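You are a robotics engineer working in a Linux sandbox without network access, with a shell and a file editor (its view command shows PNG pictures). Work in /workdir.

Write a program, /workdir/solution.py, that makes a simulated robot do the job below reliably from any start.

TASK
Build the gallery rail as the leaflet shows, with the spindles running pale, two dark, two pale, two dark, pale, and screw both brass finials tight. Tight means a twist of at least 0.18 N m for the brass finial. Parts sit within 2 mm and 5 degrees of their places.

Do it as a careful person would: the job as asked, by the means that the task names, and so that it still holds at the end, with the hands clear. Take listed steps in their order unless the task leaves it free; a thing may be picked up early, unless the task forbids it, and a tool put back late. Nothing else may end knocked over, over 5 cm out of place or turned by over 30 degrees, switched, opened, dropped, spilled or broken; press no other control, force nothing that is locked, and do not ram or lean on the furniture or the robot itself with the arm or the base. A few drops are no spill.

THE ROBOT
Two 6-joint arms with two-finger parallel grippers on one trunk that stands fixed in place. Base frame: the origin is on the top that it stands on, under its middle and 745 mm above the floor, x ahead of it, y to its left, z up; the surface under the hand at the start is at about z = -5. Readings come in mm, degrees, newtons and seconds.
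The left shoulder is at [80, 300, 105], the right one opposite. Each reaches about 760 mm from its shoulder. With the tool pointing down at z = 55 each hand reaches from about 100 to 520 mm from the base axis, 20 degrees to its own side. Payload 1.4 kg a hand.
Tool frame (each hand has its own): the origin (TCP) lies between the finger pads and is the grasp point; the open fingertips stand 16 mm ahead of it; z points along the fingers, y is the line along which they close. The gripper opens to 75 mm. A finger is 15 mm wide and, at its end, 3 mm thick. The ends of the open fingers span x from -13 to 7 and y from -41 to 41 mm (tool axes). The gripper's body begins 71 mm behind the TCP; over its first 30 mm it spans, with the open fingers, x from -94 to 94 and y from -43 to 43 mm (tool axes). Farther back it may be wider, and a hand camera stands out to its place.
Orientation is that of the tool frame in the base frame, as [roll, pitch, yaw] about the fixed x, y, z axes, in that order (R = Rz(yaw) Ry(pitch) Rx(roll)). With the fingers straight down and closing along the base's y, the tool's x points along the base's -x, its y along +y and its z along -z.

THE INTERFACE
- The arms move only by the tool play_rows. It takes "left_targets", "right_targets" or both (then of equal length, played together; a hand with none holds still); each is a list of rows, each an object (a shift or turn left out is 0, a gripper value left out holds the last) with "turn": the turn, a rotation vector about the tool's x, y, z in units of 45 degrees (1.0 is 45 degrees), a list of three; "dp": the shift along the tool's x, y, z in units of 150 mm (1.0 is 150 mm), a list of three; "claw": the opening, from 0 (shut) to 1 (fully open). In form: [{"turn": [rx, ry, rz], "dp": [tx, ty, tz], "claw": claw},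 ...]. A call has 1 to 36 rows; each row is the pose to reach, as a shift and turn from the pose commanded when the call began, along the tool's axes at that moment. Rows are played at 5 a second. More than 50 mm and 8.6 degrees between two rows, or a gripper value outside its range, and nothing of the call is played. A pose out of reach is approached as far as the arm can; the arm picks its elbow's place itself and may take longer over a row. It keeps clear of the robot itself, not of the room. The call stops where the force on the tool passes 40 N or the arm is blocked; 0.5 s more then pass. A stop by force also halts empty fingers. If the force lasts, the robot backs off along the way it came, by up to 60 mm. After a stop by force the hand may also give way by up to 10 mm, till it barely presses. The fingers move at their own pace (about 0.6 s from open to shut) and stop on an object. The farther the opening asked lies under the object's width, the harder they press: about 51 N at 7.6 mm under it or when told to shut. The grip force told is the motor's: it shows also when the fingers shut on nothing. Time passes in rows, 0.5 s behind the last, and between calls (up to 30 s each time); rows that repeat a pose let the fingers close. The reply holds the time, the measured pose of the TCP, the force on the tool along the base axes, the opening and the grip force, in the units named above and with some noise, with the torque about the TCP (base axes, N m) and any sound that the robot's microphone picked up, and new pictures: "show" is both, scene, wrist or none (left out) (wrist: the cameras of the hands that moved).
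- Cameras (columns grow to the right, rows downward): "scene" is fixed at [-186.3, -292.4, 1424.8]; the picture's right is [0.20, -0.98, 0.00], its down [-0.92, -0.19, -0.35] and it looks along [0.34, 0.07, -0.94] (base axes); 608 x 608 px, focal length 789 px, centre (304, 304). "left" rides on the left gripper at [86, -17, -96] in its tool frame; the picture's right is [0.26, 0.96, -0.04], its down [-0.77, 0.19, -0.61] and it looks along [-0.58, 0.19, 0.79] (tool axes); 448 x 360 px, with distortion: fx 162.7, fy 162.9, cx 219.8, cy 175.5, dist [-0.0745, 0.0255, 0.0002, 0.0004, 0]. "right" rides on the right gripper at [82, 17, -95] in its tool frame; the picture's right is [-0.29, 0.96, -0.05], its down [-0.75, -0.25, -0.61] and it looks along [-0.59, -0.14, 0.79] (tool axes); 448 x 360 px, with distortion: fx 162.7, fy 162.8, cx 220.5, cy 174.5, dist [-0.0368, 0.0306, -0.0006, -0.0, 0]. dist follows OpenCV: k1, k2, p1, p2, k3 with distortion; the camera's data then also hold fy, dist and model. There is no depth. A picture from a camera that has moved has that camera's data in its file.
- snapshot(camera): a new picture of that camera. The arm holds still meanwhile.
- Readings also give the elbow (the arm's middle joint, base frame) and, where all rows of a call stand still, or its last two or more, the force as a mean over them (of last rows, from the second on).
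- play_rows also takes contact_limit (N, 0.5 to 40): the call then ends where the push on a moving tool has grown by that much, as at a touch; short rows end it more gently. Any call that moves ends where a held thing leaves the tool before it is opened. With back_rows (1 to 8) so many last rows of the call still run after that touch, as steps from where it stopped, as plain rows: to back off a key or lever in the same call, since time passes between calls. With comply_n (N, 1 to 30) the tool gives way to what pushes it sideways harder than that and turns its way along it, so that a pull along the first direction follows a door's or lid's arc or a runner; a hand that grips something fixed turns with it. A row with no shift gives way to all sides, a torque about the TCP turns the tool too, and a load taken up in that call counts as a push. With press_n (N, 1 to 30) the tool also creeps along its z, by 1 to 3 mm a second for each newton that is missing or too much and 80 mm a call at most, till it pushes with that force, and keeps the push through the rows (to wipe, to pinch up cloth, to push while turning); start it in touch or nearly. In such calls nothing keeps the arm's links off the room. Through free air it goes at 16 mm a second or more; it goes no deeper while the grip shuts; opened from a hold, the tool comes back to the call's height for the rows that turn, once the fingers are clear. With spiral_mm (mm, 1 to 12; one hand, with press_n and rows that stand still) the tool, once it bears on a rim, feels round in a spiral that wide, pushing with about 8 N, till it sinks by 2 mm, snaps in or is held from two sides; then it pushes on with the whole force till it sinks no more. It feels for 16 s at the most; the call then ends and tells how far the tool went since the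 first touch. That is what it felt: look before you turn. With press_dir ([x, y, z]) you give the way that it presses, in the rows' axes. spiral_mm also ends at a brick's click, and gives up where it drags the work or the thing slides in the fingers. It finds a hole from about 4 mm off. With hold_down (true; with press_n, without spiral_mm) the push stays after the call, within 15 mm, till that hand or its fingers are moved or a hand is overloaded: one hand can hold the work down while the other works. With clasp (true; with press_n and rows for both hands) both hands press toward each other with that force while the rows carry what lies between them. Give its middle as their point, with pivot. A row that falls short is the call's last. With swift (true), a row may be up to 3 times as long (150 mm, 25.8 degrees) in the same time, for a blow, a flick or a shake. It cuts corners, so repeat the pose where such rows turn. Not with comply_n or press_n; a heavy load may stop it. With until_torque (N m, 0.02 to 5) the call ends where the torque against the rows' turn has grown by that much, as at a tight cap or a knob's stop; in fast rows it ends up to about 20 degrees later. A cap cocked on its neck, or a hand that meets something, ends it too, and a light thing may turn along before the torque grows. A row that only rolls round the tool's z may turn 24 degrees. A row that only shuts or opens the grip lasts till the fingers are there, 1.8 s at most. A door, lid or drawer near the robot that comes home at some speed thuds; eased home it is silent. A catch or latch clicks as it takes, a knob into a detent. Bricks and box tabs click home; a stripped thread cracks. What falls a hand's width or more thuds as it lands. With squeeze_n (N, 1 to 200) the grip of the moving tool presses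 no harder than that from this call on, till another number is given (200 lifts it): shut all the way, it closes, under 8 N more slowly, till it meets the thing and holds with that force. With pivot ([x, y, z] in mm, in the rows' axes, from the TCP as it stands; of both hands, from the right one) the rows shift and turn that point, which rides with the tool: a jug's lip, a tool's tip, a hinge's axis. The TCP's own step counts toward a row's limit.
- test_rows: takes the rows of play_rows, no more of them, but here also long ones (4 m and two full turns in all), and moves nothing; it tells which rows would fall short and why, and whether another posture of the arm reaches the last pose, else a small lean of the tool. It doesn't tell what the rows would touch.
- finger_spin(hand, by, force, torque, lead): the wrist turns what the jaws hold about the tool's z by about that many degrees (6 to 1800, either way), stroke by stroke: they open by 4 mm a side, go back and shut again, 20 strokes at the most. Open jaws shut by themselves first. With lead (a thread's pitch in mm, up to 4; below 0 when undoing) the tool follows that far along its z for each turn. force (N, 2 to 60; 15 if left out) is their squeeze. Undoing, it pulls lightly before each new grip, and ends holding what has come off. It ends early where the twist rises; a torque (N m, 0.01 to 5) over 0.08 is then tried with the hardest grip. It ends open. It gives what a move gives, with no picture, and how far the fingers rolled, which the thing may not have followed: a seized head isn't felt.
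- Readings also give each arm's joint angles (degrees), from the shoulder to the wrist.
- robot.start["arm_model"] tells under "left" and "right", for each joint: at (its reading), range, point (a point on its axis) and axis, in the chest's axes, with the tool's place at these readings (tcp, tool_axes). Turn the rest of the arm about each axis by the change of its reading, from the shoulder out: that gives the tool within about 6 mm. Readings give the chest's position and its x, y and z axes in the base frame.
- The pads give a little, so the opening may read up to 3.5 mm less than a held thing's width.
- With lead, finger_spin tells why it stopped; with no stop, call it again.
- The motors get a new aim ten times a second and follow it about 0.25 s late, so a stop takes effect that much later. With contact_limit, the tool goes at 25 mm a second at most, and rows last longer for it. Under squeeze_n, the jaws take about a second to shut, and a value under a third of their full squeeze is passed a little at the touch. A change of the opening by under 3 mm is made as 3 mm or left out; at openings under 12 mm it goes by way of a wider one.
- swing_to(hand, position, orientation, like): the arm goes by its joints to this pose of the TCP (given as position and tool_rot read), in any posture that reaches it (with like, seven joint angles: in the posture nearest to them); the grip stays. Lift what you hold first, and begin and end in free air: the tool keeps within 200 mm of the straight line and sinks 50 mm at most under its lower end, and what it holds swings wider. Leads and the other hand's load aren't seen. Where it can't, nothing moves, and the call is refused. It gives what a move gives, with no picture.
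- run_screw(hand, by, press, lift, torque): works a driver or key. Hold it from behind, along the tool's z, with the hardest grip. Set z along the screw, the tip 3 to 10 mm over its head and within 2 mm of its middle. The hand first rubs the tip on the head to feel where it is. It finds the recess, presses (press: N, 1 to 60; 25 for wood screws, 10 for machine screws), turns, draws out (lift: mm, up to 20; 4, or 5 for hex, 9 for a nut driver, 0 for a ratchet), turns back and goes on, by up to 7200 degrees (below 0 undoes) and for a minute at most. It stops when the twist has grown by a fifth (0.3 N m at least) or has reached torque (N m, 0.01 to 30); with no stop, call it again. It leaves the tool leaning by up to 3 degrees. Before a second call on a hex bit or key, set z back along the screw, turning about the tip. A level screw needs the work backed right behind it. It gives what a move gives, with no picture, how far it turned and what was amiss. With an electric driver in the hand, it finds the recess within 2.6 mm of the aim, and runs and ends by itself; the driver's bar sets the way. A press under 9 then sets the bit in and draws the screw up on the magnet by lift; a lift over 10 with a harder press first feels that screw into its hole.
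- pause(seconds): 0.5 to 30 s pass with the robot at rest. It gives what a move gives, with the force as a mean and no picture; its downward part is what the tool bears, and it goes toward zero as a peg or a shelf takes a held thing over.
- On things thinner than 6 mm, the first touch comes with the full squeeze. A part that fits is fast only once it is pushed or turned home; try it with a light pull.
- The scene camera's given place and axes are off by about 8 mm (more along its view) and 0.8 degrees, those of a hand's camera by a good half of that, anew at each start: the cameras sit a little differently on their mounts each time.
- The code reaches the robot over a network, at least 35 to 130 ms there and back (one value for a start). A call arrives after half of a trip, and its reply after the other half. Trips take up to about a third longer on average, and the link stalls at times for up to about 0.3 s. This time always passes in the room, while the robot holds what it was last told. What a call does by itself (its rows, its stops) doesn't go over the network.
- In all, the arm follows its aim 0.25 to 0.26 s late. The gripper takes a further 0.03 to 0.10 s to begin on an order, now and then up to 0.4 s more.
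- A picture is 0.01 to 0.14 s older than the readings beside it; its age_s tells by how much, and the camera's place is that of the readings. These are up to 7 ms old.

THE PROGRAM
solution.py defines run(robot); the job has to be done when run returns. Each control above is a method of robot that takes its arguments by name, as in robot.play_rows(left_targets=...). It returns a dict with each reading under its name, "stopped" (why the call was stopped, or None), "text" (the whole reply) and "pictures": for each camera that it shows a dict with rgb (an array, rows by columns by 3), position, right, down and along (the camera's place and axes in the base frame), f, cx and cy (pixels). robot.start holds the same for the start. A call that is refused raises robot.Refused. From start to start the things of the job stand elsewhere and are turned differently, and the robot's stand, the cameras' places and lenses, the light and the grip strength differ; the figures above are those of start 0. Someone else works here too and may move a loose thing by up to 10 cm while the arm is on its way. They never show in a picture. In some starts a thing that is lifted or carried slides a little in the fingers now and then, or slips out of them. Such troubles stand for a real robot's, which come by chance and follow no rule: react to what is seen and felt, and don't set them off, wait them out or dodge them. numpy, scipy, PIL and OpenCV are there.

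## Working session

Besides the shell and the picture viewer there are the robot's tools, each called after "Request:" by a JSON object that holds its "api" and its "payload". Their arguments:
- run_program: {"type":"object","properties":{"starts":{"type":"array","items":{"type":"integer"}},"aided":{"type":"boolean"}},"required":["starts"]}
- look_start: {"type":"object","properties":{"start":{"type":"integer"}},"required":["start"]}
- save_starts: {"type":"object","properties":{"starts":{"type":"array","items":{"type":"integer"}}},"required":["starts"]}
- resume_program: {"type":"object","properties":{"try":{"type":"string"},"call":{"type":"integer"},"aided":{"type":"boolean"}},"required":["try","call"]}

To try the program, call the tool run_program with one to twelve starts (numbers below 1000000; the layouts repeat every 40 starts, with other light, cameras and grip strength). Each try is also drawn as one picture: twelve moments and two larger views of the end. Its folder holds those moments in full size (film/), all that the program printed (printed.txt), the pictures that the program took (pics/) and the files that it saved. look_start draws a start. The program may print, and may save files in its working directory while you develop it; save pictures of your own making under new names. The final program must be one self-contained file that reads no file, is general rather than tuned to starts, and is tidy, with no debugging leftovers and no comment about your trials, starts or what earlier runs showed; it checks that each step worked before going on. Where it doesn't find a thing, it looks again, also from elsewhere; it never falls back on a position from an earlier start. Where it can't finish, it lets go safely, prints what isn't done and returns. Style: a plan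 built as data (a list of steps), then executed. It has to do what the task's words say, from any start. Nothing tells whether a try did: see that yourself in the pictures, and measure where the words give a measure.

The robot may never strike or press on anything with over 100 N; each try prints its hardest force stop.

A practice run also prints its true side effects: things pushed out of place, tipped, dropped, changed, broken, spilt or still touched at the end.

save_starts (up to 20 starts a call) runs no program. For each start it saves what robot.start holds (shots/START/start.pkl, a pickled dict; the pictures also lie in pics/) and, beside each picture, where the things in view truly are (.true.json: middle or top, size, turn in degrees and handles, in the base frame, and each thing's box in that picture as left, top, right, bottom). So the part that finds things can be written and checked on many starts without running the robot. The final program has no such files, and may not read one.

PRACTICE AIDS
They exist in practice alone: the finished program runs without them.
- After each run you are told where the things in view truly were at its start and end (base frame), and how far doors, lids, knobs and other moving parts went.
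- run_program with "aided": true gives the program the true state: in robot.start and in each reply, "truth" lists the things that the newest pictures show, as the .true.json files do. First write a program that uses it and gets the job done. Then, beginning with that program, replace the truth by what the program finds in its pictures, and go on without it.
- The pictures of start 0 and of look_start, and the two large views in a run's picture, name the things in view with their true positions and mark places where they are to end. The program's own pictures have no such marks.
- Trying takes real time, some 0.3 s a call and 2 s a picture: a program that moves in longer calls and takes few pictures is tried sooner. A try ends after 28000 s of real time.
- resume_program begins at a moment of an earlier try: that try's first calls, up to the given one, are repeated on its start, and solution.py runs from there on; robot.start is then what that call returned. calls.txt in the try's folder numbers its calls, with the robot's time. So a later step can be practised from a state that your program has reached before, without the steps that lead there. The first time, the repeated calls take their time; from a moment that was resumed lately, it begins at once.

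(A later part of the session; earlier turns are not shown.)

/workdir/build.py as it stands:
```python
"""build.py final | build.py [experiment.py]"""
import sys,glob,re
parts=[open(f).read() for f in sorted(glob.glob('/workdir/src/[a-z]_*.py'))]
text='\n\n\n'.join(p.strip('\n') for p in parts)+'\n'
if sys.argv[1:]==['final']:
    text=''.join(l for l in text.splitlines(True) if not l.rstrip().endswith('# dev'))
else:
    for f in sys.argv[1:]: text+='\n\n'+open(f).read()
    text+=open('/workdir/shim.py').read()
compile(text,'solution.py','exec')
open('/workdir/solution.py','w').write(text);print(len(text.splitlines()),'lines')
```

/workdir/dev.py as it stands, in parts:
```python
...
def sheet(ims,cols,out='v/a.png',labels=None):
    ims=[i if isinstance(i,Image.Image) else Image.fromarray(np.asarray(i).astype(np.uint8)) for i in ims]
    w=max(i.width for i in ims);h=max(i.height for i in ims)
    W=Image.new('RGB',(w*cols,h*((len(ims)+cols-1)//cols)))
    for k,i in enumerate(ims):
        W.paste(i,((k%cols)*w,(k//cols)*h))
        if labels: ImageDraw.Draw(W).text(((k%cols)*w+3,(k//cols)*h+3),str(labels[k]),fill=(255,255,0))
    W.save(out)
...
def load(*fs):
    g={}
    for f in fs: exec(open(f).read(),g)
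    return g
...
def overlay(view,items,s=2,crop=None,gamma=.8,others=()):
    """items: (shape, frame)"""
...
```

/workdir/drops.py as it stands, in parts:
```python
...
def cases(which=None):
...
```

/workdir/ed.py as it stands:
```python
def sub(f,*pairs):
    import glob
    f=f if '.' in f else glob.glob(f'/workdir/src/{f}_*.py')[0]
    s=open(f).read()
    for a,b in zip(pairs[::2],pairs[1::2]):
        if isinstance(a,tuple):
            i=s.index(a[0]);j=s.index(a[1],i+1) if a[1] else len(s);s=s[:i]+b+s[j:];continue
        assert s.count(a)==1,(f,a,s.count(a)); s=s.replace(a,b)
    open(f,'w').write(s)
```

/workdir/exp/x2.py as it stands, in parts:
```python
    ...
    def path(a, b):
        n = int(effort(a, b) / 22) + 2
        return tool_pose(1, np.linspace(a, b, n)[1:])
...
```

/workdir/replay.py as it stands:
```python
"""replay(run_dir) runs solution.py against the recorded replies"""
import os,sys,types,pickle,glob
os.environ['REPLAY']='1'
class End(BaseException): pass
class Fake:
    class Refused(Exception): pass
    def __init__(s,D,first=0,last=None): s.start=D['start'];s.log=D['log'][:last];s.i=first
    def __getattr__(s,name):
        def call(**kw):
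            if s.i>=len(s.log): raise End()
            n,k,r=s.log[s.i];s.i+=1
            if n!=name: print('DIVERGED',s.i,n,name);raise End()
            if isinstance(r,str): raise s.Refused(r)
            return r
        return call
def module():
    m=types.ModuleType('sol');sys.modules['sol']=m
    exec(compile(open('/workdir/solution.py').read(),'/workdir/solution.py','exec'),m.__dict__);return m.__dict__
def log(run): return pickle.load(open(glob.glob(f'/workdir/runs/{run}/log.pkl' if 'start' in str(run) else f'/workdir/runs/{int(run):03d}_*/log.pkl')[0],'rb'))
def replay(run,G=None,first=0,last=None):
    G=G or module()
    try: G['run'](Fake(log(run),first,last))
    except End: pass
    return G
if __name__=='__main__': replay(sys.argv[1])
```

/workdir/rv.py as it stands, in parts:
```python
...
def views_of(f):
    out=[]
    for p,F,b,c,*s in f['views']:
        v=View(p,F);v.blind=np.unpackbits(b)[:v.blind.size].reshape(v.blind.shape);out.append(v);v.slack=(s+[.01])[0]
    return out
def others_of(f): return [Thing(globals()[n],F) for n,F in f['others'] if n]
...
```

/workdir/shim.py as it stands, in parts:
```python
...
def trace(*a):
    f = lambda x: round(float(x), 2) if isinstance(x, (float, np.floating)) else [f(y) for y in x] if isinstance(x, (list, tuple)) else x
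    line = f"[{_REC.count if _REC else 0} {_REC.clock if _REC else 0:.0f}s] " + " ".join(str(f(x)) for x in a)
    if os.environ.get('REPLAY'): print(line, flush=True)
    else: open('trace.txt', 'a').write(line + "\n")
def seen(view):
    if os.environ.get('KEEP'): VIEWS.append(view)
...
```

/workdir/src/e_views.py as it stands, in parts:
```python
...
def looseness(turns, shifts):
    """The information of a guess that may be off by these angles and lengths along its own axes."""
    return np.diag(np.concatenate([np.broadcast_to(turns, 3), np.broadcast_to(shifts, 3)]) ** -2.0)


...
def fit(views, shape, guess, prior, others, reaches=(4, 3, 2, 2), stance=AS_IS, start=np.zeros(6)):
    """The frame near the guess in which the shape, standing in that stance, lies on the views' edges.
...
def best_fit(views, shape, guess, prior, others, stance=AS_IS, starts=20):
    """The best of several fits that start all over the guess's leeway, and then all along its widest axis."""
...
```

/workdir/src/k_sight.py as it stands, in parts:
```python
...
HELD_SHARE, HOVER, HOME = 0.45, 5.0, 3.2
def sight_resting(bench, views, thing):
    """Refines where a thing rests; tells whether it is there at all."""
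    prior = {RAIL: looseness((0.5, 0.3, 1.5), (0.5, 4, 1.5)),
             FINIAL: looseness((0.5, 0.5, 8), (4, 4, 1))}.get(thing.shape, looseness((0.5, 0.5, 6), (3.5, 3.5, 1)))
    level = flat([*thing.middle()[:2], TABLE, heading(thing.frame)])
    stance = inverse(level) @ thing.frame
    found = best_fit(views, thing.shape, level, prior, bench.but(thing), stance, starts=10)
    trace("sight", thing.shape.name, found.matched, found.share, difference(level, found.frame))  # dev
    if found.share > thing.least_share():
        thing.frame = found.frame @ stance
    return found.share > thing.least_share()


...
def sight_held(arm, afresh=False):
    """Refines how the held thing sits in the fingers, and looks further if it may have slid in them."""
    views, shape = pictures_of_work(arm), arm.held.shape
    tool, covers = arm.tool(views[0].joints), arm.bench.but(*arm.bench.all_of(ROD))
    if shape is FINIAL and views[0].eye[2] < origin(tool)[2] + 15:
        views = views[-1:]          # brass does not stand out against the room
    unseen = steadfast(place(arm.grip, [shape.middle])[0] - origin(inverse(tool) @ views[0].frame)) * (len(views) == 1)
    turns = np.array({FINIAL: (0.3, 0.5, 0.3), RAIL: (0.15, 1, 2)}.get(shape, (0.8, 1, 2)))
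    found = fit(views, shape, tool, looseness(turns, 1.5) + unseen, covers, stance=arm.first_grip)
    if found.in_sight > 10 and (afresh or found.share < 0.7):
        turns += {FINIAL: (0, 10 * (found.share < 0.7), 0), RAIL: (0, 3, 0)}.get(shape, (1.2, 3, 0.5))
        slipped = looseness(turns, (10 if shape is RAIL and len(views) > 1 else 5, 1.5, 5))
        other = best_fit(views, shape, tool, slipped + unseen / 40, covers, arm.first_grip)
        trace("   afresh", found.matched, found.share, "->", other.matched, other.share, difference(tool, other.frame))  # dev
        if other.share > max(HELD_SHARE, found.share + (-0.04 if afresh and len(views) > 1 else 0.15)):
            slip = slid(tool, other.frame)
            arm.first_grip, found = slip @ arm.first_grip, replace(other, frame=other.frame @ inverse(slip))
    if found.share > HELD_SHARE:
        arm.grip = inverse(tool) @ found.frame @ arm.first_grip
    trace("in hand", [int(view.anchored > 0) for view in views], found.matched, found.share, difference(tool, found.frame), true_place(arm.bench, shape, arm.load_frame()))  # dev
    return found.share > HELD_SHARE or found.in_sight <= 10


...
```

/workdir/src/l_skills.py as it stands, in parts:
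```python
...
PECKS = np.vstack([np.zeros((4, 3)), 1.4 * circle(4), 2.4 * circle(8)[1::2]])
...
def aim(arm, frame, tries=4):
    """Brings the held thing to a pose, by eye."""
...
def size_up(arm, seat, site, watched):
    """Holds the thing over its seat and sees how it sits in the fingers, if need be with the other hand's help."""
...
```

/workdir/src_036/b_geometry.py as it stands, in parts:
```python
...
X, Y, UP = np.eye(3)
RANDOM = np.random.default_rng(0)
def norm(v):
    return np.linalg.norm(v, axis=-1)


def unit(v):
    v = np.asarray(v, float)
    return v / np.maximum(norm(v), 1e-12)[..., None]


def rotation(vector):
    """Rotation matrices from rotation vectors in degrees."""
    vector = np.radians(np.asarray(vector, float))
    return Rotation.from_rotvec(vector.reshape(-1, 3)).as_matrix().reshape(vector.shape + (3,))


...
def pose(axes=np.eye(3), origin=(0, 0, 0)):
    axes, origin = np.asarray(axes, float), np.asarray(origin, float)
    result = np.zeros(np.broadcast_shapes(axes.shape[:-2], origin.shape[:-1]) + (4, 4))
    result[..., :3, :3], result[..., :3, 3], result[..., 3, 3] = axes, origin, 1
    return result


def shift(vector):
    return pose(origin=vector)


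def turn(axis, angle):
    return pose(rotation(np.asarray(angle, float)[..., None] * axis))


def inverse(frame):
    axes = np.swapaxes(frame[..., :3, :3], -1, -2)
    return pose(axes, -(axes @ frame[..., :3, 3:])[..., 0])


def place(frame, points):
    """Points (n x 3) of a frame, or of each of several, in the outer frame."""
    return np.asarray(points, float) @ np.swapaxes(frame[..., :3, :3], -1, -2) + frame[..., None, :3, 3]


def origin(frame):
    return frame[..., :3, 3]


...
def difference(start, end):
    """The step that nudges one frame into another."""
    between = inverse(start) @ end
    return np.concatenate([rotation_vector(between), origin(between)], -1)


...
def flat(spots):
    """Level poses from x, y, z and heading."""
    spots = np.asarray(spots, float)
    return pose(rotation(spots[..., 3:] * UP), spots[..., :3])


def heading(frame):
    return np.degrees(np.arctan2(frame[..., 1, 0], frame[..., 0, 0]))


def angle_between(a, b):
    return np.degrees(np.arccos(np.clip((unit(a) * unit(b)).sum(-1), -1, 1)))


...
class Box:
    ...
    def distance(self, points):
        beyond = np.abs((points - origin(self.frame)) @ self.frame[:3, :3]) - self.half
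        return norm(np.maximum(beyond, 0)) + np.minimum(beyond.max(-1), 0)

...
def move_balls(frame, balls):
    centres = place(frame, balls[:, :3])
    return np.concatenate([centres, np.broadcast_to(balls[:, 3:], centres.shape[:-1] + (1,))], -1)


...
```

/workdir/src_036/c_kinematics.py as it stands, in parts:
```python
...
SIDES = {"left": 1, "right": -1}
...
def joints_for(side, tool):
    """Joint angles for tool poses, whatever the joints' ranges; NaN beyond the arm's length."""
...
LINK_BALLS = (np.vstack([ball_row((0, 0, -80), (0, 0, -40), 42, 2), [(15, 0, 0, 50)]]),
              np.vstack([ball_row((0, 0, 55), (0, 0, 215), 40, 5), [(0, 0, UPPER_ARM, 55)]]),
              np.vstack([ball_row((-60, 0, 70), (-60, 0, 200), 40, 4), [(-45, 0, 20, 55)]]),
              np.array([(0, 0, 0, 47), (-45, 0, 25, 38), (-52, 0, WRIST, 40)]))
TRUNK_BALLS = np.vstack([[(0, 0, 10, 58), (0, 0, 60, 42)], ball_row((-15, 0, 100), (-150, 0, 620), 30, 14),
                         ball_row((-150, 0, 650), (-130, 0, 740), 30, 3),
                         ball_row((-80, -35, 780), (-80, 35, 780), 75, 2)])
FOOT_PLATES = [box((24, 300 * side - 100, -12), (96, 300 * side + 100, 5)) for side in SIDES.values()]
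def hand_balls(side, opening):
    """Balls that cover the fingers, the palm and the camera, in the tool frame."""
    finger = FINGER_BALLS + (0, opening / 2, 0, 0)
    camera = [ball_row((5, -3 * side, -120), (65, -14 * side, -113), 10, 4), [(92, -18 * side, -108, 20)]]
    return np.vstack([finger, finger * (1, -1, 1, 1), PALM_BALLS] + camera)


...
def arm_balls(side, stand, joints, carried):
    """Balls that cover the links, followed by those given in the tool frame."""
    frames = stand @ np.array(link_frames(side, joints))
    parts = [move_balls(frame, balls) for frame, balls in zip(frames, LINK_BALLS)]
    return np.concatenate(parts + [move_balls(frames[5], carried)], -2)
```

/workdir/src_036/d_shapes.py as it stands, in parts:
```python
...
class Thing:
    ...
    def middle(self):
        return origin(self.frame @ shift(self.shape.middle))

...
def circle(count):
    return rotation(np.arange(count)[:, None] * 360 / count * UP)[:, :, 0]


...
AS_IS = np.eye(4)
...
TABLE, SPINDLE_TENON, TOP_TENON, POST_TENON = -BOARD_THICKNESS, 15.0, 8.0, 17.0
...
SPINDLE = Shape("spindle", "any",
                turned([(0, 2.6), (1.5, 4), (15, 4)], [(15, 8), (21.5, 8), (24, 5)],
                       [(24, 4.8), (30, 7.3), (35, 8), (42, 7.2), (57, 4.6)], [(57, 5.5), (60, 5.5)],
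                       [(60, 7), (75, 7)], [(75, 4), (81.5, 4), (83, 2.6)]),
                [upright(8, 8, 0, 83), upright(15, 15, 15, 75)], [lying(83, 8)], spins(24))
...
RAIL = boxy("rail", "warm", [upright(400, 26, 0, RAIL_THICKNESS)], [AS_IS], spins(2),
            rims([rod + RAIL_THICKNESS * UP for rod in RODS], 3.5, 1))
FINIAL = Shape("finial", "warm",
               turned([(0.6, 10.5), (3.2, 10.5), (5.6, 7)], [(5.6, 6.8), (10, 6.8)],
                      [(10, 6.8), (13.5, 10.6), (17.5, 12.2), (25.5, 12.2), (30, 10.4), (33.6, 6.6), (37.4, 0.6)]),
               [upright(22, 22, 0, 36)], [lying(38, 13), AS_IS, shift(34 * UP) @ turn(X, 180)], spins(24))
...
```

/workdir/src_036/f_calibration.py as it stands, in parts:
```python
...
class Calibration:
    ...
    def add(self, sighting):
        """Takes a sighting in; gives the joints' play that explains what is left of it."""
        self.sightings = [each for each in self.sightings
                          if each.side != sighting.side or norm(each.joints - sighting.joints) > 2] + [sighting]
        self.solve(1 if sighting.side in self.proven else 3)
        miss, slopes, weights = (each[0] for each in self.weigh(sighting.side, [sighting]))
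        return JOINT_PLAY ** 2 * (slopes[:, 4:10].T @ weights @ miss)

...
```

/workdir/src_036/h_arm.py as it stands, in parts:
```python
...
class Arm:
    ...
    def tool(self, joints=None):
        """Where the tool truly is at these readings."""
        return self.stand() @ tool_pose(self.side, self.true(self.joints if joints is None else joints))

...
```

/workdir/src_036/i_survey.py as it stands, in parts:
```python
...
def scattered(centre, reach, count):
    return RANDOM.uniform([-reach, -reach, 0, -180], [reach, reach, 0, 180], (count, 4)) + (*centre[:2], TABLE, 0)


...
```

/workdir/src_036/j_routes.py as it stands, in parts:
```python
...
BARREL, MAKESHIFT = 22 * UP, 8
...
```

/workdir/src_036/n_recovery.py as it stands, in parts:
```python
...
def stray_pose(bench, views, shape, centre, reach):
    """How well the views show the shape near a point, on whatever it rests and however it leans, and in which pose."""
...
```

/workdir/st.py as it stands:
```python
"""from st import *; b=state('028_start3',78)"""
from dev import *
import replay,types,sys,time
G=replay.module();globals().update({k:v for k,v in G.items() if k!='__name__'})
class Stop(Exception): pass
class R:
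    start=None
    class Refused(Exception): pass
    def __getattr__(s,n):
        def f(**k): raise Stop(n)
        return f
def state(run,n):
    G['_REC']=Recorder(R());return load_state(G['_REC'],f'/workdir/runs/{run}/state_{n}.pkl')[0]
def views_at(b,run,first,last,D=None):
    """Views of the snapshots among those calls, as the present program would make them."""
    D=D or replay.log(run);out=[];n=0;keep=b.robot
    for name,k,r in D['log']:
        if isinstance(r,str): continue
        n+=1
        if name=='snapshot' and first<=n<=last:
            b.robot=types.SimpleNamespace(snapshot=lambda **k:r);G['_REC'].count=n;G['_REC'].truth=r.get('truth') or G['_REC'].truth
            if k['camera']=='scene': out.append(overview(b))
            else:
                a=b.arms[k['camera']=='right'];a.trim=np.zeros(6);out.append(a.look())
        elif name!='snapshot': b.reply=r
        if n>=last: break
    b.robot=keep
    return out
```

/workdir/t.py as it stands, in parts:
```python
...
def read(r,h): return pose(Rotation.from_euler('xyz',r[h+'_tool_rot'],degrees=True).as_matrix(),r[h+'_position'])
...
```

View /workdir/v/a.png

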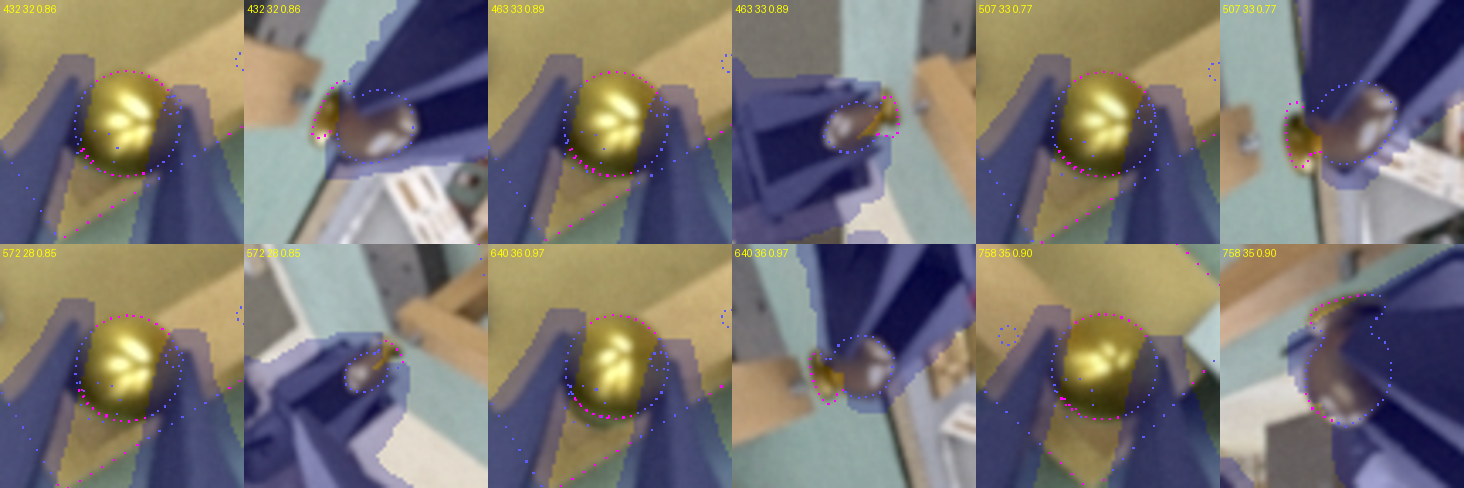

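```bash
cd /workdir && cat > fins.py <<'E'
from rv import *
import glob,os
out=[]
for d in sorted(glob.glob('runs/03[346-9]_*')+glob.glob('runs/04*')):
    if not os.path.exists(d+'/log.pkl'): continue
    try: D=replay.log(d[5:])
    except Exception: continue
    L=[x for x in D['log'] if not isinstance(x[2],str)]
    fs=[f for f in D.get('fits',[]) if f['shape']=='FINIAL' and f['reaches']==(4,3,2,2) and f['guess'][2,3]>80];seen=set()
    for f in fs:
        T=[e for v in f['views'] for e in L[v[3]-1][2].get('truth') or [] if e['name']=='brass finial' and e['centre'][2]>128]
        key=(tuple(np.round(f['views'][-1][1][:3,3]/40)),f['guess'][2,3]>128)
        if T and key not in seen: seen.add(key);out.append((d[5:],f['call'],f,T[-1]))
    del D,L
pickle.dump(out,open('fins.pkl','wb'));print(len(out),out[-1][-1])
E
python fins.py; cat > t23.py <<'E'
from rv import *
for run,c,f,t in pickle.load(open('fins.pkl','rb')):
    V=views_of(f);tool=f['guess'];g=f['stance'];O=others_of(f)
    pivot=tool@shift(place(g,[BARREL])[0]);st=inverse(pivot)@tool@g
    a=fit(V,FINIAL,pivot,looseness((.3,.5,.3),1.5),O,stance=st)
    r=best_fit(V,FINIAL,pivot,looseness((.3,9,.3),(3,1.5,3)),O,st)
    sd=np.sqrt(np.linalg.inv(r.information+looseness((.3,9,.3),(3,1.5,3)))[1,1]);e=unit(origin(inverse(pivot)@V[-1].frame))
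    print(run[2:],c,len(V),'true',t['tilt'],'was',round(angle_between((tool@g)[:3,2],UP)),'est',round(angle_between((r.frame@st)[:3,2],UP)),f'{difference(pivot,r.frame)[1]:.0f} sd {sd:.1f} share {a.share:.2f} {r.share:.2f} n {r.matched} ey {abs(e[1]):.1f} d {norm(V[-1].eye-origin(tool)):.0f}')
E
python t23.py
```

```text
70 {'name': 'brass finial', 'centre': [332.0, 3.0, 129.0], 'size': [26.0, 26.0, 34.0], 'yaw': 175.0, 'tilt': 5, 'foot_top_z': [110.0, 147.0]}
3_start1 473 1 true 1 was 1 est 3 2 sd 0.5 share 0.93 0.89 n 39 ey 0.5 d 148
3_start1 476 1 true 1 was 1 est 4 3 sd 0.8 share 0.97 0.89 n 33 ey 0.5 d 155
3_start17 451 1 true 1 was 1 est 1 -2 sd 0.9 share 0.83 0.81 n 25 ey 0.2 d 125
3_start17 481 1 true 2 was 1 est 1 -0 sd 0.9 share 1.00 1.00 n 29 ey 0.9 d 147
3_start17 484 1 true 1 was 1 est 1 0 sd 0.9 share 0.93 0.93 n 26 ey 0.8 d 150
3_start3 458 1 true 2 was 2 est 2 0 sd 1.0 share 0.93 0.90 n 27 ey 0.9 d 151
3_start3 461 1 true 1 was 0 est 0 0 sd 0.8 share 0.83 1.00 n 30 ey 0.9 d 150
3_start3 503 2 true 0 was 1 est 12 12 sd 0.8 share 0.88 0.92 n 33 ey 0.4 d 274
3_start3 506 2 true 1 was 0 est 11 12 sd 0.7 share 0.92 0.98 n 41 ey 0.4 d 275
3_start32 477 2 true 6 was 1 est 3 -3 sd 0.8 share 0.88 0.85 n 44 ey 0.3 d 231
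3_start32 535 1 true 1 was 1 est 5 4 sd 5.8 share 0.71 0.86 n 6 ey 0.6 d 369
3_start5 510 1 true 2 was 1 est 24 23 sd 0.8 share 0.84 0.97 n 32 ey 0.0 d 123
3_start5 513 1 true 1 was 1 est 23 22 sd 0.8 share 0.92 0.97 n 29 ey 0.0 d 137
3_start5 552 1 true 7 was 1 est 9 -10 sd 1.2 share 0.76 0.89 n 25 ey 0.7 d 148
3_start5 555 1 true 7 was 0 est 10 -10 sd 1.3 share 0.72 0.85 n 23 ey 0.7 d 151
4_start0 399 1 true 1 was 1 est 1 -0 sd 0.8 share 1.00 1.00 n 37 ey 0.1 d 127
4_start0 402 1 true 1 was 1 est 11 10 sd 0.8 share 0.97 0.95 n 36 ey 0.1 d 140
4_start0 445 2 true 2 was 1 est 9 10 sd 0.9 share 0.90 0.94 n 31 ey 0.5 d 219
4_start0 448 2 true 1 was 0 est 10 10 sd 0.9 share 0.88 0.94 n 31 ey 0.5 d 221
4_start1 579 1 true 1 was 2 est 3 1 sd 1.2 share 0.90 0.90 n 28 ey 0.5 d 171
4_start1 582 1 true 0 was 0 est 1 0 sd 1.4 share 0.96 0.96 n 25 ey 0.5 d 174
4_start1 622 1 true 2 was 1 est 8 7 sd 0.9 share 0.60 0.71 n 37 ey 0.1 d 126
4_start1 624 1 true 2 was 1 est 4 -5 sd 1.1 share 0.67 0.69 n 36 ey 0.1 d 126
4_start16 407 1 true 1 was 1 est 1 -2 sd 1.3 share 0.95 0.96 n 22 ey 0.7 d 183
4_start16 410 1 true 1 was 1 est 1 -1 sd 3.0 share 0.95 0.95 n 19 ey 0.7 d 186
4_start16 456 2 true 2 was 1 est 9 10 sd 0.9 share 0.83 0.97 n 30 ey 0.5 d 275
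4_start16 459 2 true 2 was 1 est 8 9 sd 1.0 share 0.84 0.81 n 26 ey 0.5 d 278
4_start2 473 2 true 1 was 1 est 2 -1 sd 0.4 share 0.97 0.96 n 64 ey 1.0 d 140
4_start20 448 1 true 2 was 1 est 1 -2 sd 0.9 share 0.97 0.94 n 32 ey 0.7 d 153
4_start20 451 1 true 2 was 2 est 1 -1 sd 0.9 share 0.94 0.93 n 28 ey 0.7 d 155
4_start20 492 2 true 1 was 1 est 0 0 sd 0.7 share 0.97 0.97 n 38 ey 1.0 d 316
4_start20 495 2 true 1 was 0 est 10 11 sd 0.7 share 0.95 0.95 n 38 ey 1.0 d 318
4_start21 456 1 true 3 was 1 est 3 2 sd 1.0 share 0.81 0.88 n 29 ey 0.5 d 134
4_start21 459 1 true 2 was 1 est 1 0 sd 1.1 share 0.90 0.90 n 28 ey 0.5 d 141
4_start21 465 1 true 2 was 1 est 1 1 sd 1.2 share 0.87 0.84 n 27 ey 0.5 d 141
4_start21 468 1 true 2 was 0 est 1 1 sd 1.3 share 0.84 0.84 n 27 ey 0.5 d 141
4_start21 532 1 true 2 was 1 est 1 0 sd 1.0 share 0.96 0.96 n 43 ey 0.1 d 130
4_start21 535 1 true 2 was 1 est 2 2 sd 1.5 share 0.76 0.72 n 26 ey 0.1 d 143
4_start38 425 1 true 2 was 2 est 1 -0 sd 1.8 share 0.90 0.90 n 18 ey 0.6 d 155
4_start38 428 1 true 1 was 1 est 1 -0 sd 1.5 share 0.90 0.90 n 19 ey 0.6 d 156
4_start38 477 1 true 1 was 1 est 1 -1 sd 1.4 share 1.00 1.00 n 19 ey 0.8 d 176
4_start38 480 1 true 1 was 1 est 1 -2 sd 1.5 share 1.00 1.00 n 19 ey 0.8 d 178
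6_start11 487 1 true 2 was 1 est 4 3 sd 1.2 share 0.85 0.87 n 33 ey 0.1 d 118
6_start11 490 1 true 1 was 0 est 1 1 sd 1.6 share 0.73 0.76 n 26 ey 0.1 d 128
6_start11 530 1 true 2 was 1 est 1 -1 sd 0.9 share 0.89 0.86 n 24 ey 1.0 d 174
6_start11 533 1 true 1 was 1 est 0 -1 sd 1.3 share 0.87 0.91 n 20 ey 1.0 d 177
6_start2 398 1 true 2 was 2 est 6 5 sd 0.8 share 0.80 0.85 n 33 ey 0.0 d 117
6_start2 444 2 true 2 was 0 est 3 -2 sd 0.8 share 0.98 0.98 n 46 ey 0.3 d 228
6_start29 596 1 true 2 was 2 est 0 -2 sd 1.3 share 0.92 0.92 n 24 ey 0.6 d 154
6_start29 599 1 true 1 was 1 est 2 -3 sd 1.2 share 0.91 0.96 n 23 ey 0.6 d 155
6_start29 646 2 true 1 was 0 est 3 3 sd 0.6 share 0.82 0.83 n 55 ey 1.0 d 140
6_start29 649 2 true 0 was 0 est 1 1 sd 0.6 share 0.78 0.81 n 54 ey 1.0 d 142
6_start3 431 1 true 1 was 1 est 1 0 sd 1.3 share 0.96 0.96 n 23 ey 0.8 d 176
6_start3 434 1 true 0 was 0 est 0 0 sd 1.2 share 0.93 0.96 n 23 ey 0.8 d 177
6_start3 475 2 true 1 was 1 est 1 2 sd 0.8 share 0.97 1.00 n 33 ey 0.6 d 398
6_start3 478 2 true 1 was 0 est 0 1 sd 0.8 share 0.91 0.91 n 29 ey 0.6 d 405
6_start8 426 2 true 14 was 1 est 4 -3 sd 0.9 share 0.81 0.86 n 36 ey 0.7 d 285
6_start8 429 2 true 14 was 1 est 1 -0 sd 1.3 share 0.89 0.86 n 32 ey 0.7 d 288
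6_start8 454 2 true 13 was 0 est 4 -3 sd 0.8 share 0.88 0.89 n 34 ey 0.1 d 321
6_start8 457 2 true 13 was 0 est 2 -2 sd 0.9 share 0.89 0.85 n 33 ey 0.1 d 325
6_start8 503 2 true 12 was 1 est 3 -2 sd 0.9 share 0.86 0.84 n 38 ey 0.7 d 222
6_start8 506 2 true 13 was 0 est 2 -2 sd 0.8 share 0.77 0.80 n 37 ey 0.7 d 226
6_start8 562 2 true 12 was 0 est 2 -2 sd 0.8 share 0.97 0.94 n 33 ey 0.0 d 405
6_start8 577 2 true 13 was 2 est 0 -2 sd 0.8 share 0.93 0.94 n 31 ey 0.3 d 410
6_start8 628 2 true 1 was 1 est 8 9 sd 0.9 share 0.85 0.82 n 32 ey 0.7 d 289
6_start8 643 2 true 7 was 2 est 2 0 sd 1.0 share 0.97 0.95 n 38 ey 0.4 d 296
6_start8 668 2 true 8 was 0 est 0 0 sd 0.9 share 0.94 0.94 n 31 ey 0.2 d 263
6_start8 671 2 true 8 was 0 est 1 1 sd 1.0 share 0.97 0.95 n 35 ey 0.2 d 264
6_start8 751 2 true 6 was 1 est 4 -3 sd 0.9 share 0.89 0.97 n 30 ey 0.9 d 204
6_start8 770 2 true 5 was 0 est 0 0 sd 1.0 share 1.00 1.00 n 35 ey 0.9 d 207
```

```bash
cd /workdir && ./tr 036_start8 626 643 "in hand|aim" 120; PYTHONPATH=/workdir python - <<'E'
from ed import sub
sub('l', """2.4 * circle(8)[1::2]])
""", """2.4 * circle(8)[1::2]])
SWIVELS = np.diff([0, 0, 7, -7, 0, 14, -14, 4, -4, 10, -10, 20, -20])
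""", """def start_thread(""", '''def swivel(arm, angle):
    """Takes the held finial to have turned between the pads; pictures do not show that well."""
    pivot = shift(place(arm.first_grip, [BARREL])[0])
    arm.grip = arm.first_grip = pivot @ turn(Y, angle) @ inverse(pivot) @ arm.first_grip


def start_thread(''', """    for number, offset in enumerate(PECKS):
        size_up(arm, seat, site, number in (2, 5, 9) or number == 0 and shape is not SPINDLE)
        aim(arm, shift(offset + (mouth + HOVER) * UP) @ seat, 6 if shape is RAIL else 4)
""", """    for number, offset in enumerate(PECKS * (0.3 if shape is FINIAL else 1)):
        if shape is FINIAL:
            swivel(arm, SWIVELS[number])
        size_up(arm, seat, site, number in {SPINDLE: (2, 5, 9), FINIAL: (0, 3, 6)}.get(shape, (0, 2, 5, 9)))
        aim(arm, shift(offset + (mouth + HOVER) * UP) @ seat, 6 if shape is RAIL else 4)
""")
sub('j', "    thing.wear = thing.wear + 2 * (choices == choices.min())", "    thing.wear = thing.wear + (2 * thing.wear + 3) * (choices == choices.min())")
E
python build.py; cat > t24.py <<'E'
from st import *
import glob,re
for d in sorted(glob.glob('runs/03*')+glob.glob('runs/02[6-9]*')):
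    try: T=open(d+'/trace.txt').read()
    except: continue
    ns=[int(n) for n in re.findall(r"\[(\d+) \d+s\] REPLY .*robot's body",T)]
    if not ns: continue
    try: L=[x for x in replay.log(d[5:])['log'] if not isinstance(x[2],str)]
    except: continue
    for n in ns[:2]:
        r=L[n-1][2];name='left' if 'left hand out' in r['text'] else 'right';s=SIDES[name]
        tool=pose(Rotation.from_euler('xyz',r[name+'_tool_rot'],degrees=True).as_matrix(),r[name+'_position']);j=joints_for(s,tool)
        B=arm_balls(s,AS_IS,j,hand_balls(s,r[name+'_gripper_width']));k=sum(map(len,LINK_BALLS))
        g=FOOT_PLATES[s<0].distance(B[3:,:3])-B[3:,3];D=cdist(B[14:,:3],B[:9,:3])-B[14:,3:]-B[:9,3];i,o=np.unravel_index(D.argmin(),D.shape)
        print(d[5:],n,j.round(),'tcp',origin(tool).round(),'plate',g.min().round(),B[3+g.argmin()].round(),'self',D.min().round(),i+14-k,o,'trunk',(cdist(B[:,:3],TRUNK_BALLS[:,:3])-B[:,3:]-TRUNK_BALLS[:,3]).min().round())
E
python t24.py
```

```text
628 in hand [1, 1] 26 0.81 [0. 0. 0. 0. 0. 0.] T[3.9 -12.1 -1.]1
631 in hand [1, 1] 33 0.87 [0. 0. 0. 0. 0. 0.] T[4.2 -12.8 -1.]1
631 aim [3.17 2.29 -0.3] [5.8 -6.3 -0.3]
634 in hand [1, 1] 36 0.95 [-0.07 -0.0 -0.0 -0.1 0.2 0.1] T[3.5 -12.8 -0.7]8
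634 aim [-1.63 -1.44 -2.8] [-0.0 -0.9 0.7]
637 in hand [1, 1] 36 0.97 [-0.06 -0.1 -0.0 -0.2 0.2 0.3] T[2.8 -13. -0.6]8
637 aim [-0.39 -0.04 -2.] [-0.1 -0.3 0.1]
643 in hand [1, 1] 38 0.97 [-0.05 0.0 -0.0 -0.1 0.3 0.2] T[2.7 -12.6 -0.3]7
2501 lines
028_start21 420 [ 77.  46.  65.  44.  68. -42.] tcp [ 145. -225.   29.] plate 98.0 [ 73. 242. 143.  40.] self 150.0 -3 8 trunk 108.0Traceback (most recent call last):
  File "/workdir/t24.py", line 11, in <module>
    r=L[n-1][2];name='left' if 'left hand out' in r['text'] else 'right';s=SIDES[name]
      ~^^^^^
IndexError: list index out of range
```

```bash
cd /workdir && ./tr 036_start8 397 424 "sight|gripped|route|impro" 120; sed -i 's/for n in ns\[:2\]:/for n in [n for n in ns if n<len(L)][:2]:/' t24.py; sed -i "s/tool=pose(Rot/s=s;tool=pose(Rot/; s/FOOT_PLATES\[s<0\]/FOOT_PLATES[int(origin(tool)[1]<0)]/" t24.py; python t24.py; cat > t25.py <<'E'
from rv import *
C=[c for c in pickle.load(open('fins.pkl','rb')) if c[0]==sys.argv[1] and int(sys.argv[2])<=c[1]<=int(sys.argv[3])];V=[]
for run,c,f,t in C:
    v=views_of(f)[-1];v.frame=inverse(f['guess'])@v.frame;v.blind[:]=0;v.slack=1;V.append(v)
g=C[0][2]['stance'];P=g@shift(BARREL);P=P@turn(UP,-heading(inverse(P))) if 0 else P
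r=best_fit(V,FINIAL,P,looseness((10,10,.1),3),[],shift(-BARREL));ax=(r.frame)[:3,2]
print(r.share,'axis in tool was',g[:3,2],'now',ax,'sideways',np.degrees(np.arcsin(ax[1])),'total',angle_between(ax,g[:3,2]))
sheet([overlay(v,[(FINIAL,r.frame@shift(-BARREL))],3,(origin(P),30)) for v in V],8)
E
python t25.py 033_start5 550 600;python t25.py 036_start8 740 790; python t25.py 036_start8 420 600
```

```text
397 route finial 14.26 right 8 [51.02 -135.0 -15.]
400 sight finial 44 1.0 [0.02 -0.15 2.0 -1.7 0.4 -0.0]
402 sight finial 89 1.0 [0.02 -0.3 0.09 1.2 0.2 0.5]
404 gripped 25.0 [0.23 0.23 -0.1 -0.3 0.2 -1.9] T[7.5 -11.8 1.]90
412 sight finial 41 1.0 [-0.11 0.1 0.12 -0.6 1.8 0.0]
412 route finial 2.66 left 5 direct
415 sight finial 35 0.95 [-0.27 0.1 7.1 0.9 3.4 -0.2]
417 sight finial 76 0.92 [-0.09 -0.0 6.3 -1.1 -0.0 -0.2]
420 gripped 25.6 [-0.19 -0.04 0.3 0.1 -0.3 -0.6] T[2.2 -13.7 1.3]90
028_start21 420 [ 77.  46.  65.  44.  68. -42.] tcp [ 145. -225.   29.] plate 24.0 [ 119. -218.   17.    2.] self 150.0 -3 8 trunk 108.0
033_start1 79 [84. 33. 76. 39. 98. 18.] tcp [ 123. -200.   75.] plate 55.0 [ 101. -214.   62.    2.] self 150.0 -3 8 trunk 53.0
033_start32 497 [-62. -12. 145.  64.  72.  84.] tcp [ 198. -364.   33.] plate 51.0 [ 126. -378.   57.    8.] self 33.0 72 2 trunk 206.0
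034_start1 74 [-79. -26. 146.  61.  44. -73.] tcp [ 174. -410.   54.] plate 45.0 [  33. -394.   70.   20.] self 22.0 96 2 trunk 150.0
034_start1 106 [84. 31. 79. 38. 99. 20.] tcp [ 118. -195.   76.] plate 56.0 [  97. -210.   63.    2.] self 150.0 -3 8 trunk 47.0
034_start21 485 [ 80.  34.  85.  26.  79. -43.] tcp [ 145. -215.   41.] plate 30.0 [ 122. -211.   23.    2.] self 150.0 -3 8 trunk 108.0
036_start29 515 [ 65.   2. 138.  70. 104. -86.] tcp [ 185. -232.   26.] plate 48.0 [ 119. -209.   56.    8.] self 44.0 34 2 trunk 113.0
036_start29 530 [ 65.   3. 138.  71. 104. -86.] tcp [ 183. -232.   27.] plate 49.0 [ 118. -209.   58.    8.] self 43.0 34 2 trunk 113.0
0.6037735849056604 axis in tool was [-0.88  0.   -0.47] now [-0.78 -0.03 -0.62] sideways -2.0012754258096623 total 10.515338288743397
0.6 axis in tool was [ 0.73 -0.   -0.69] now [ 0.69 -0.09 -0.72] sideways -5.068933114776224 total 5.701612271486033
0.6443661971830986 axis in tool was [ 0.73 -0.   -0.68] now [ 0.71  0.17 -0.68] sideways 9.929610535121448 total 9.952170346815048
```

View /workdir/v/a.png

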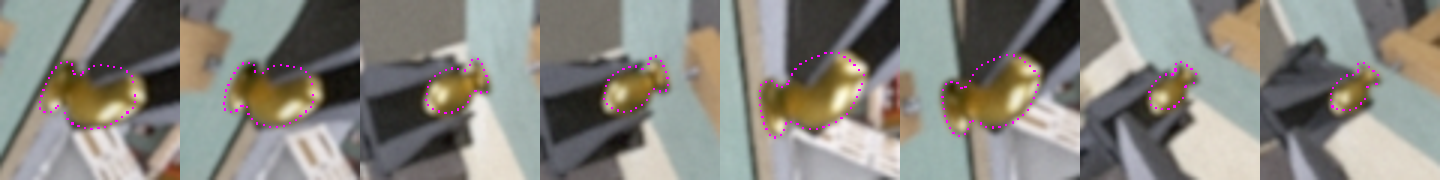

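```bash
cd /workdir && PYTHONPATH=/workdir python - <<'E'
from ed import sub
sub('l', "SWIVELS = np.diff([0, 0, 7, -7, 0, 14, -14, 4, -4, 10, -10, 20, -20])\n",
 "SWIVELS = np.diff(np.vstack([np.zeros((2, 3)), 7 * circle(4), 13 * circle(4), 20 * circle(2), 0 * X]), axis=0)\n",
 ("def swivel", "def start_thread"), '''def swivel(arm, angles):
    """Takes the held finial to be turned along and across the pads; pictures do not show that well."""
    pivot = shift(place(arm.first_grip, [BARREL])[0])
    tilt = pose(rotation(angles[0] * Y + angles[1] * np.cross(Y, arm.first_grip[:3, 2])))
    arm.grip = arm.first_grip = pivot @ tilt @ inverse(pivot) @ arm.first_grip


''', "FINIAL: (0, 3, 6)}", "FINIAL: (0, 5)}")
sub('k', "{FINIAL: (0, 10 * (found.share < 0.7), 0), RAIL: (0, 3, 0)}", "{FINIAL: 0, RAIL: (0, 3, 0)}",
("    prior = {RAIL: looseness((0.5, 0.3, 1.5)", "    level = flat("), """    broadside = norm(np.cross(unit(views[-1].eye - thing.middle()), thing.frame[:3, 2])) ** 2
    priors = {RAIL: looseness((0.5, 0.3, 1.5), (0.5, 4, 1.5)),
              FINIAL: looseness((0.5, 0.5, 0.2 + 6 * broadside ** 2), (1.5 + 2.5 * broadside, 4, 1))}
    prior = priors.get(thing.shape, looseness((0.5, 0.5, 6), (3.5, 3.5, 1)))
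""")
E
python build.py; cat > t24.py <<'E'
from st import *
import glob,re
for d in sorted(glob.glob('runs/03[3-6]*')+glob.glob('runs/028*')):
    try: L=[x for x in replay.log(d[5:])['log'] if not isinstance(x[2],str)]
    except: continue
    best=[];ref=[]
    for nm,k,r in L:
        if nm!='play_rows': continue
        name='left' if 'left_targets' in k else 'right';s=SIDES[name]
        tool=pose(Rotation.from_euler('xyz',r[name+'_tool_rot'],degrees=True).as_matrix(),r[name+'_position'])
        B=move_balls(tool,hand_balls(s,r[name+'_gripper_width']));bar=np.linspace((0,0,105),(80,300*s,105),60)
        g=round((cdist(B[:,:3],bar)-B[:,3:]).min())
        (ref if "robot's body" in r['text'] else best).append(g)
    if ref or min(best)<45: print(d[5:],sorted(best)[:4],ref)
E
python t24.py
```

```text
2504 lines
028_start14 [-7, -7, -3, 14] []
028_start21 [15, 16, 26, 32] [206]
028_start7 [44, 71, 71, 74] []
033_start1 [-4, 20, 28, 41] [80]
033_start16 [12, 36, 39, 56] []
033_start20 [2, 27, 31, 68] []
033_start32 [40, 40, 56, 58] [86]
034_start0 [37, 63, 72, 72] []
034_start1 [28, 31, 35, 36] [86, 73]
034_start2 [21, 21, 32, 33] []
034_start20 [18, 18, 21, 30] []
034_start21 [19, 20, 24, 26] [181]
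034_start37 [40, 94, 94, 108] []
035_start11 [37, 124, 130, 132] []
035_start8 [28, 29, 43, 48] []
036_start2 [22, 23, 31, 31] []
036_start29 [30, 30, 30, 31] [33, 32, 30]
036_start8 [43, 55, 70, 70] []
```

```bash
cd /workdir && PYTHONPATH=/workdir python - <<'E'
from ed import sub
sub('n', "def stray_pose(bench, views, shape, centre, reach):\n    \"\"\"How well the views show the shape near a point,", "def stray_pose(bench, views, shape, spots):\n    \"\"\"How well the views show the shape near one of the spots,",
"""        spread, spots = np.array([5, 5, 0, swing, lean * swing / 2, lean * 10]), scattered(centre, reach, 60 * reach)
        samples = np.column_stack([spots, RANDOM.normal(size=(len(spots), 2)) * spread[4:] * (2.5, 1.5)])
""", """        spread = np.array([5, 5, 0, swing, lean * swing / 2, lean * 10])
        samples = np.pad(spots, ((0, 0), (0, 2))) + RANDOM.normal(size=(len(spots), 6)) * spread * (1, 1, 1, 1, 2.5, 1.5)
""")
E
python build.py; cat > t19.py <<'E'
from drops import *
for k,name,b,t,V,c in cases(list(map(int,sys.argv[1:]))):
    if not c: continue
    t0=time.time();m=t.middle();out=[]
    for n in range(2,len(V)+1):
        s,F=stray_pose(b,V[:n][-4:],t.shape,np.vstack([scattered(t.middle(),180,9000),scattered(m,30,2000)]));m0=m;m=place(F,[t.shape.middle])[0]
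        out.append(f'{s:.2f} {norm(m-c[0]):3.0f}'+('*' if norm(m-m0)<6 else ' '))
    print(k,t.shape.name[:4],' | '.join(out),round(angle_between(F[:3,2],UP)),c[1],'z',round(c[0][2]-TABLE),'d',round(norm((c[0]-t.middle())[:2])),f'{time.time()-t0:.0f}s',flush=True)
E
export OMP_NUM_THREADS=1 OPENBLAS_NUM_THREADS=1; python t19.py $(seq 1 2 36) > /tmp/o1 & python t19.py $(seq 0 2 36) > /tmp/o2; wait; cat /tmp/o1 /tmp/o2 | sort -n
```

```text
2504 lines
0 rail 0.80   1  | 0.83   1* | 0.82   1* | 0.77   2* 0 180 z 36 d 33 16s
2 fini 0.91   2  | 0.92   3* | 0.92   3* | 0.92   2* 90 90 z 13 d 94 31s
3 spin 0.50 198  | 0.59 151  | 0.73 151* | 0.71 151* 90 91 z 8 d 101 32s
4 post 0.62 107  | 0.67 107* | 0.67 107* | 0.61 107* 90 0 z 67 d 2 19s
5 spin 0.43 248  | 0.51  92  | 0.51   1  | 0.47  78  90 0 z 69 d 1 31s
6 rail 0.70  14  | 0.75   4  | 0.83   4* | 0.98   4* 0 0 z 8 d 30 16s
7 post 0.61   4  | 0.55   5* | 0.53   5* | 0.50   5* 126 125 z 35 d 83 19s
8 fini 0.67   6  | 0.65   5* | 0.62   3* | 0.62   3* 90 90 z 13 d 89 29s
9 spin 0.48 122  | 0.48 238  | 0.37 198  | 0.51 222  85 0 z 58 d 2 31s
10 post 0.44   6  | 0.49   6* | 0.47   6* | 0.49   7* 0 0 z 67 d 6 19s
11 spin 0.33 237  | 0.47  91  | 0.47  89* | 0.45  90* 90 91 z 36 d 49 30s
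12 rail 0.94   5  | 0.97   4* | 0.97   4* | 0.95   4* 0 180 z 8 d 67 15s
13 post 0.49   6  | 0.48   6* | 0.46   6* | 0.51   6* 0 0 z 38 d 4 20s
14 fini 0.38 199  | 0.31 248  | 0.35  22  | 0.33 200  90 90 z 40 d 12 28s
15 spin 0.51   1  | 0.46 155  | 0.45 156* | 0.47 157* 70 0 z 69 d 2 30s
16 post 0.35 239  | 0.26 239* | 0.19 103  | 0.24 197  90 90 z 28 d 121 19s
17 spin 0.47   2  | 0.43   2* | 0.46   3* | 0.48   3* 0 0 z 69 d 4 29s
18 rail 0.68  38  | 0.52  71  | 0.53  47  | 0.53   9  0 1 z 39 d 1 15s
19 post 0.77  11  | 0.71  11* | 0.70  11* | 0.68  11* 90 90 z 10 d 58 19s
20 fini 0.39 194  | 0.62   4  | 0.63   4* | 0.60   3* 90 90 z 13 d 130 29s
21 spin 0.93   2  | 0.94   2* | 0.92   2* | 0.92   2* 93 91 z 7 d 88 29s
22 post 0.69   2  | 0.69   2* | 0.71   2* | 0.76   2* 90 90 z 12 d 82 19s
23 spin 0.69   1  | 0.64   1* | 0.67   1* | 0.64   1* 0 0 z 41 d 4 29s
24 post 0.44   1  | 0.45   1* | 0.45   1* | 0.47   1* 90 90 z 40 d 3 19s
25 fini 0.63   5  | 0.52   1* | 0.54   1* | 0.56   1* 90 90 z 40 d 1 29s
26 post 0.46   1  | 0.57   1* | 0.64   1* | 0.74   1* 90 90 z 12 d 178 18s
27 spin 0.37 169  | 0.41   2  | 0.34 134  | 0.49   2  107 71 z 16 d 62 31s
28 rail 0.65  17  | 0.54  17* | 0.56   2  | 0.56   2* 2 2 z 60 d 4 16s
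29 rail 0.62  41  | 0.63  27  | 0.62  20  | 0.61  38  50 1 z 39 d 1 15s
35 post 0.45 154  81 101 z 36 d 192 4s
36 rail 1.00  11  | 1.03   3  | 1.00   5  90 90 z 13 d 76 11s
```

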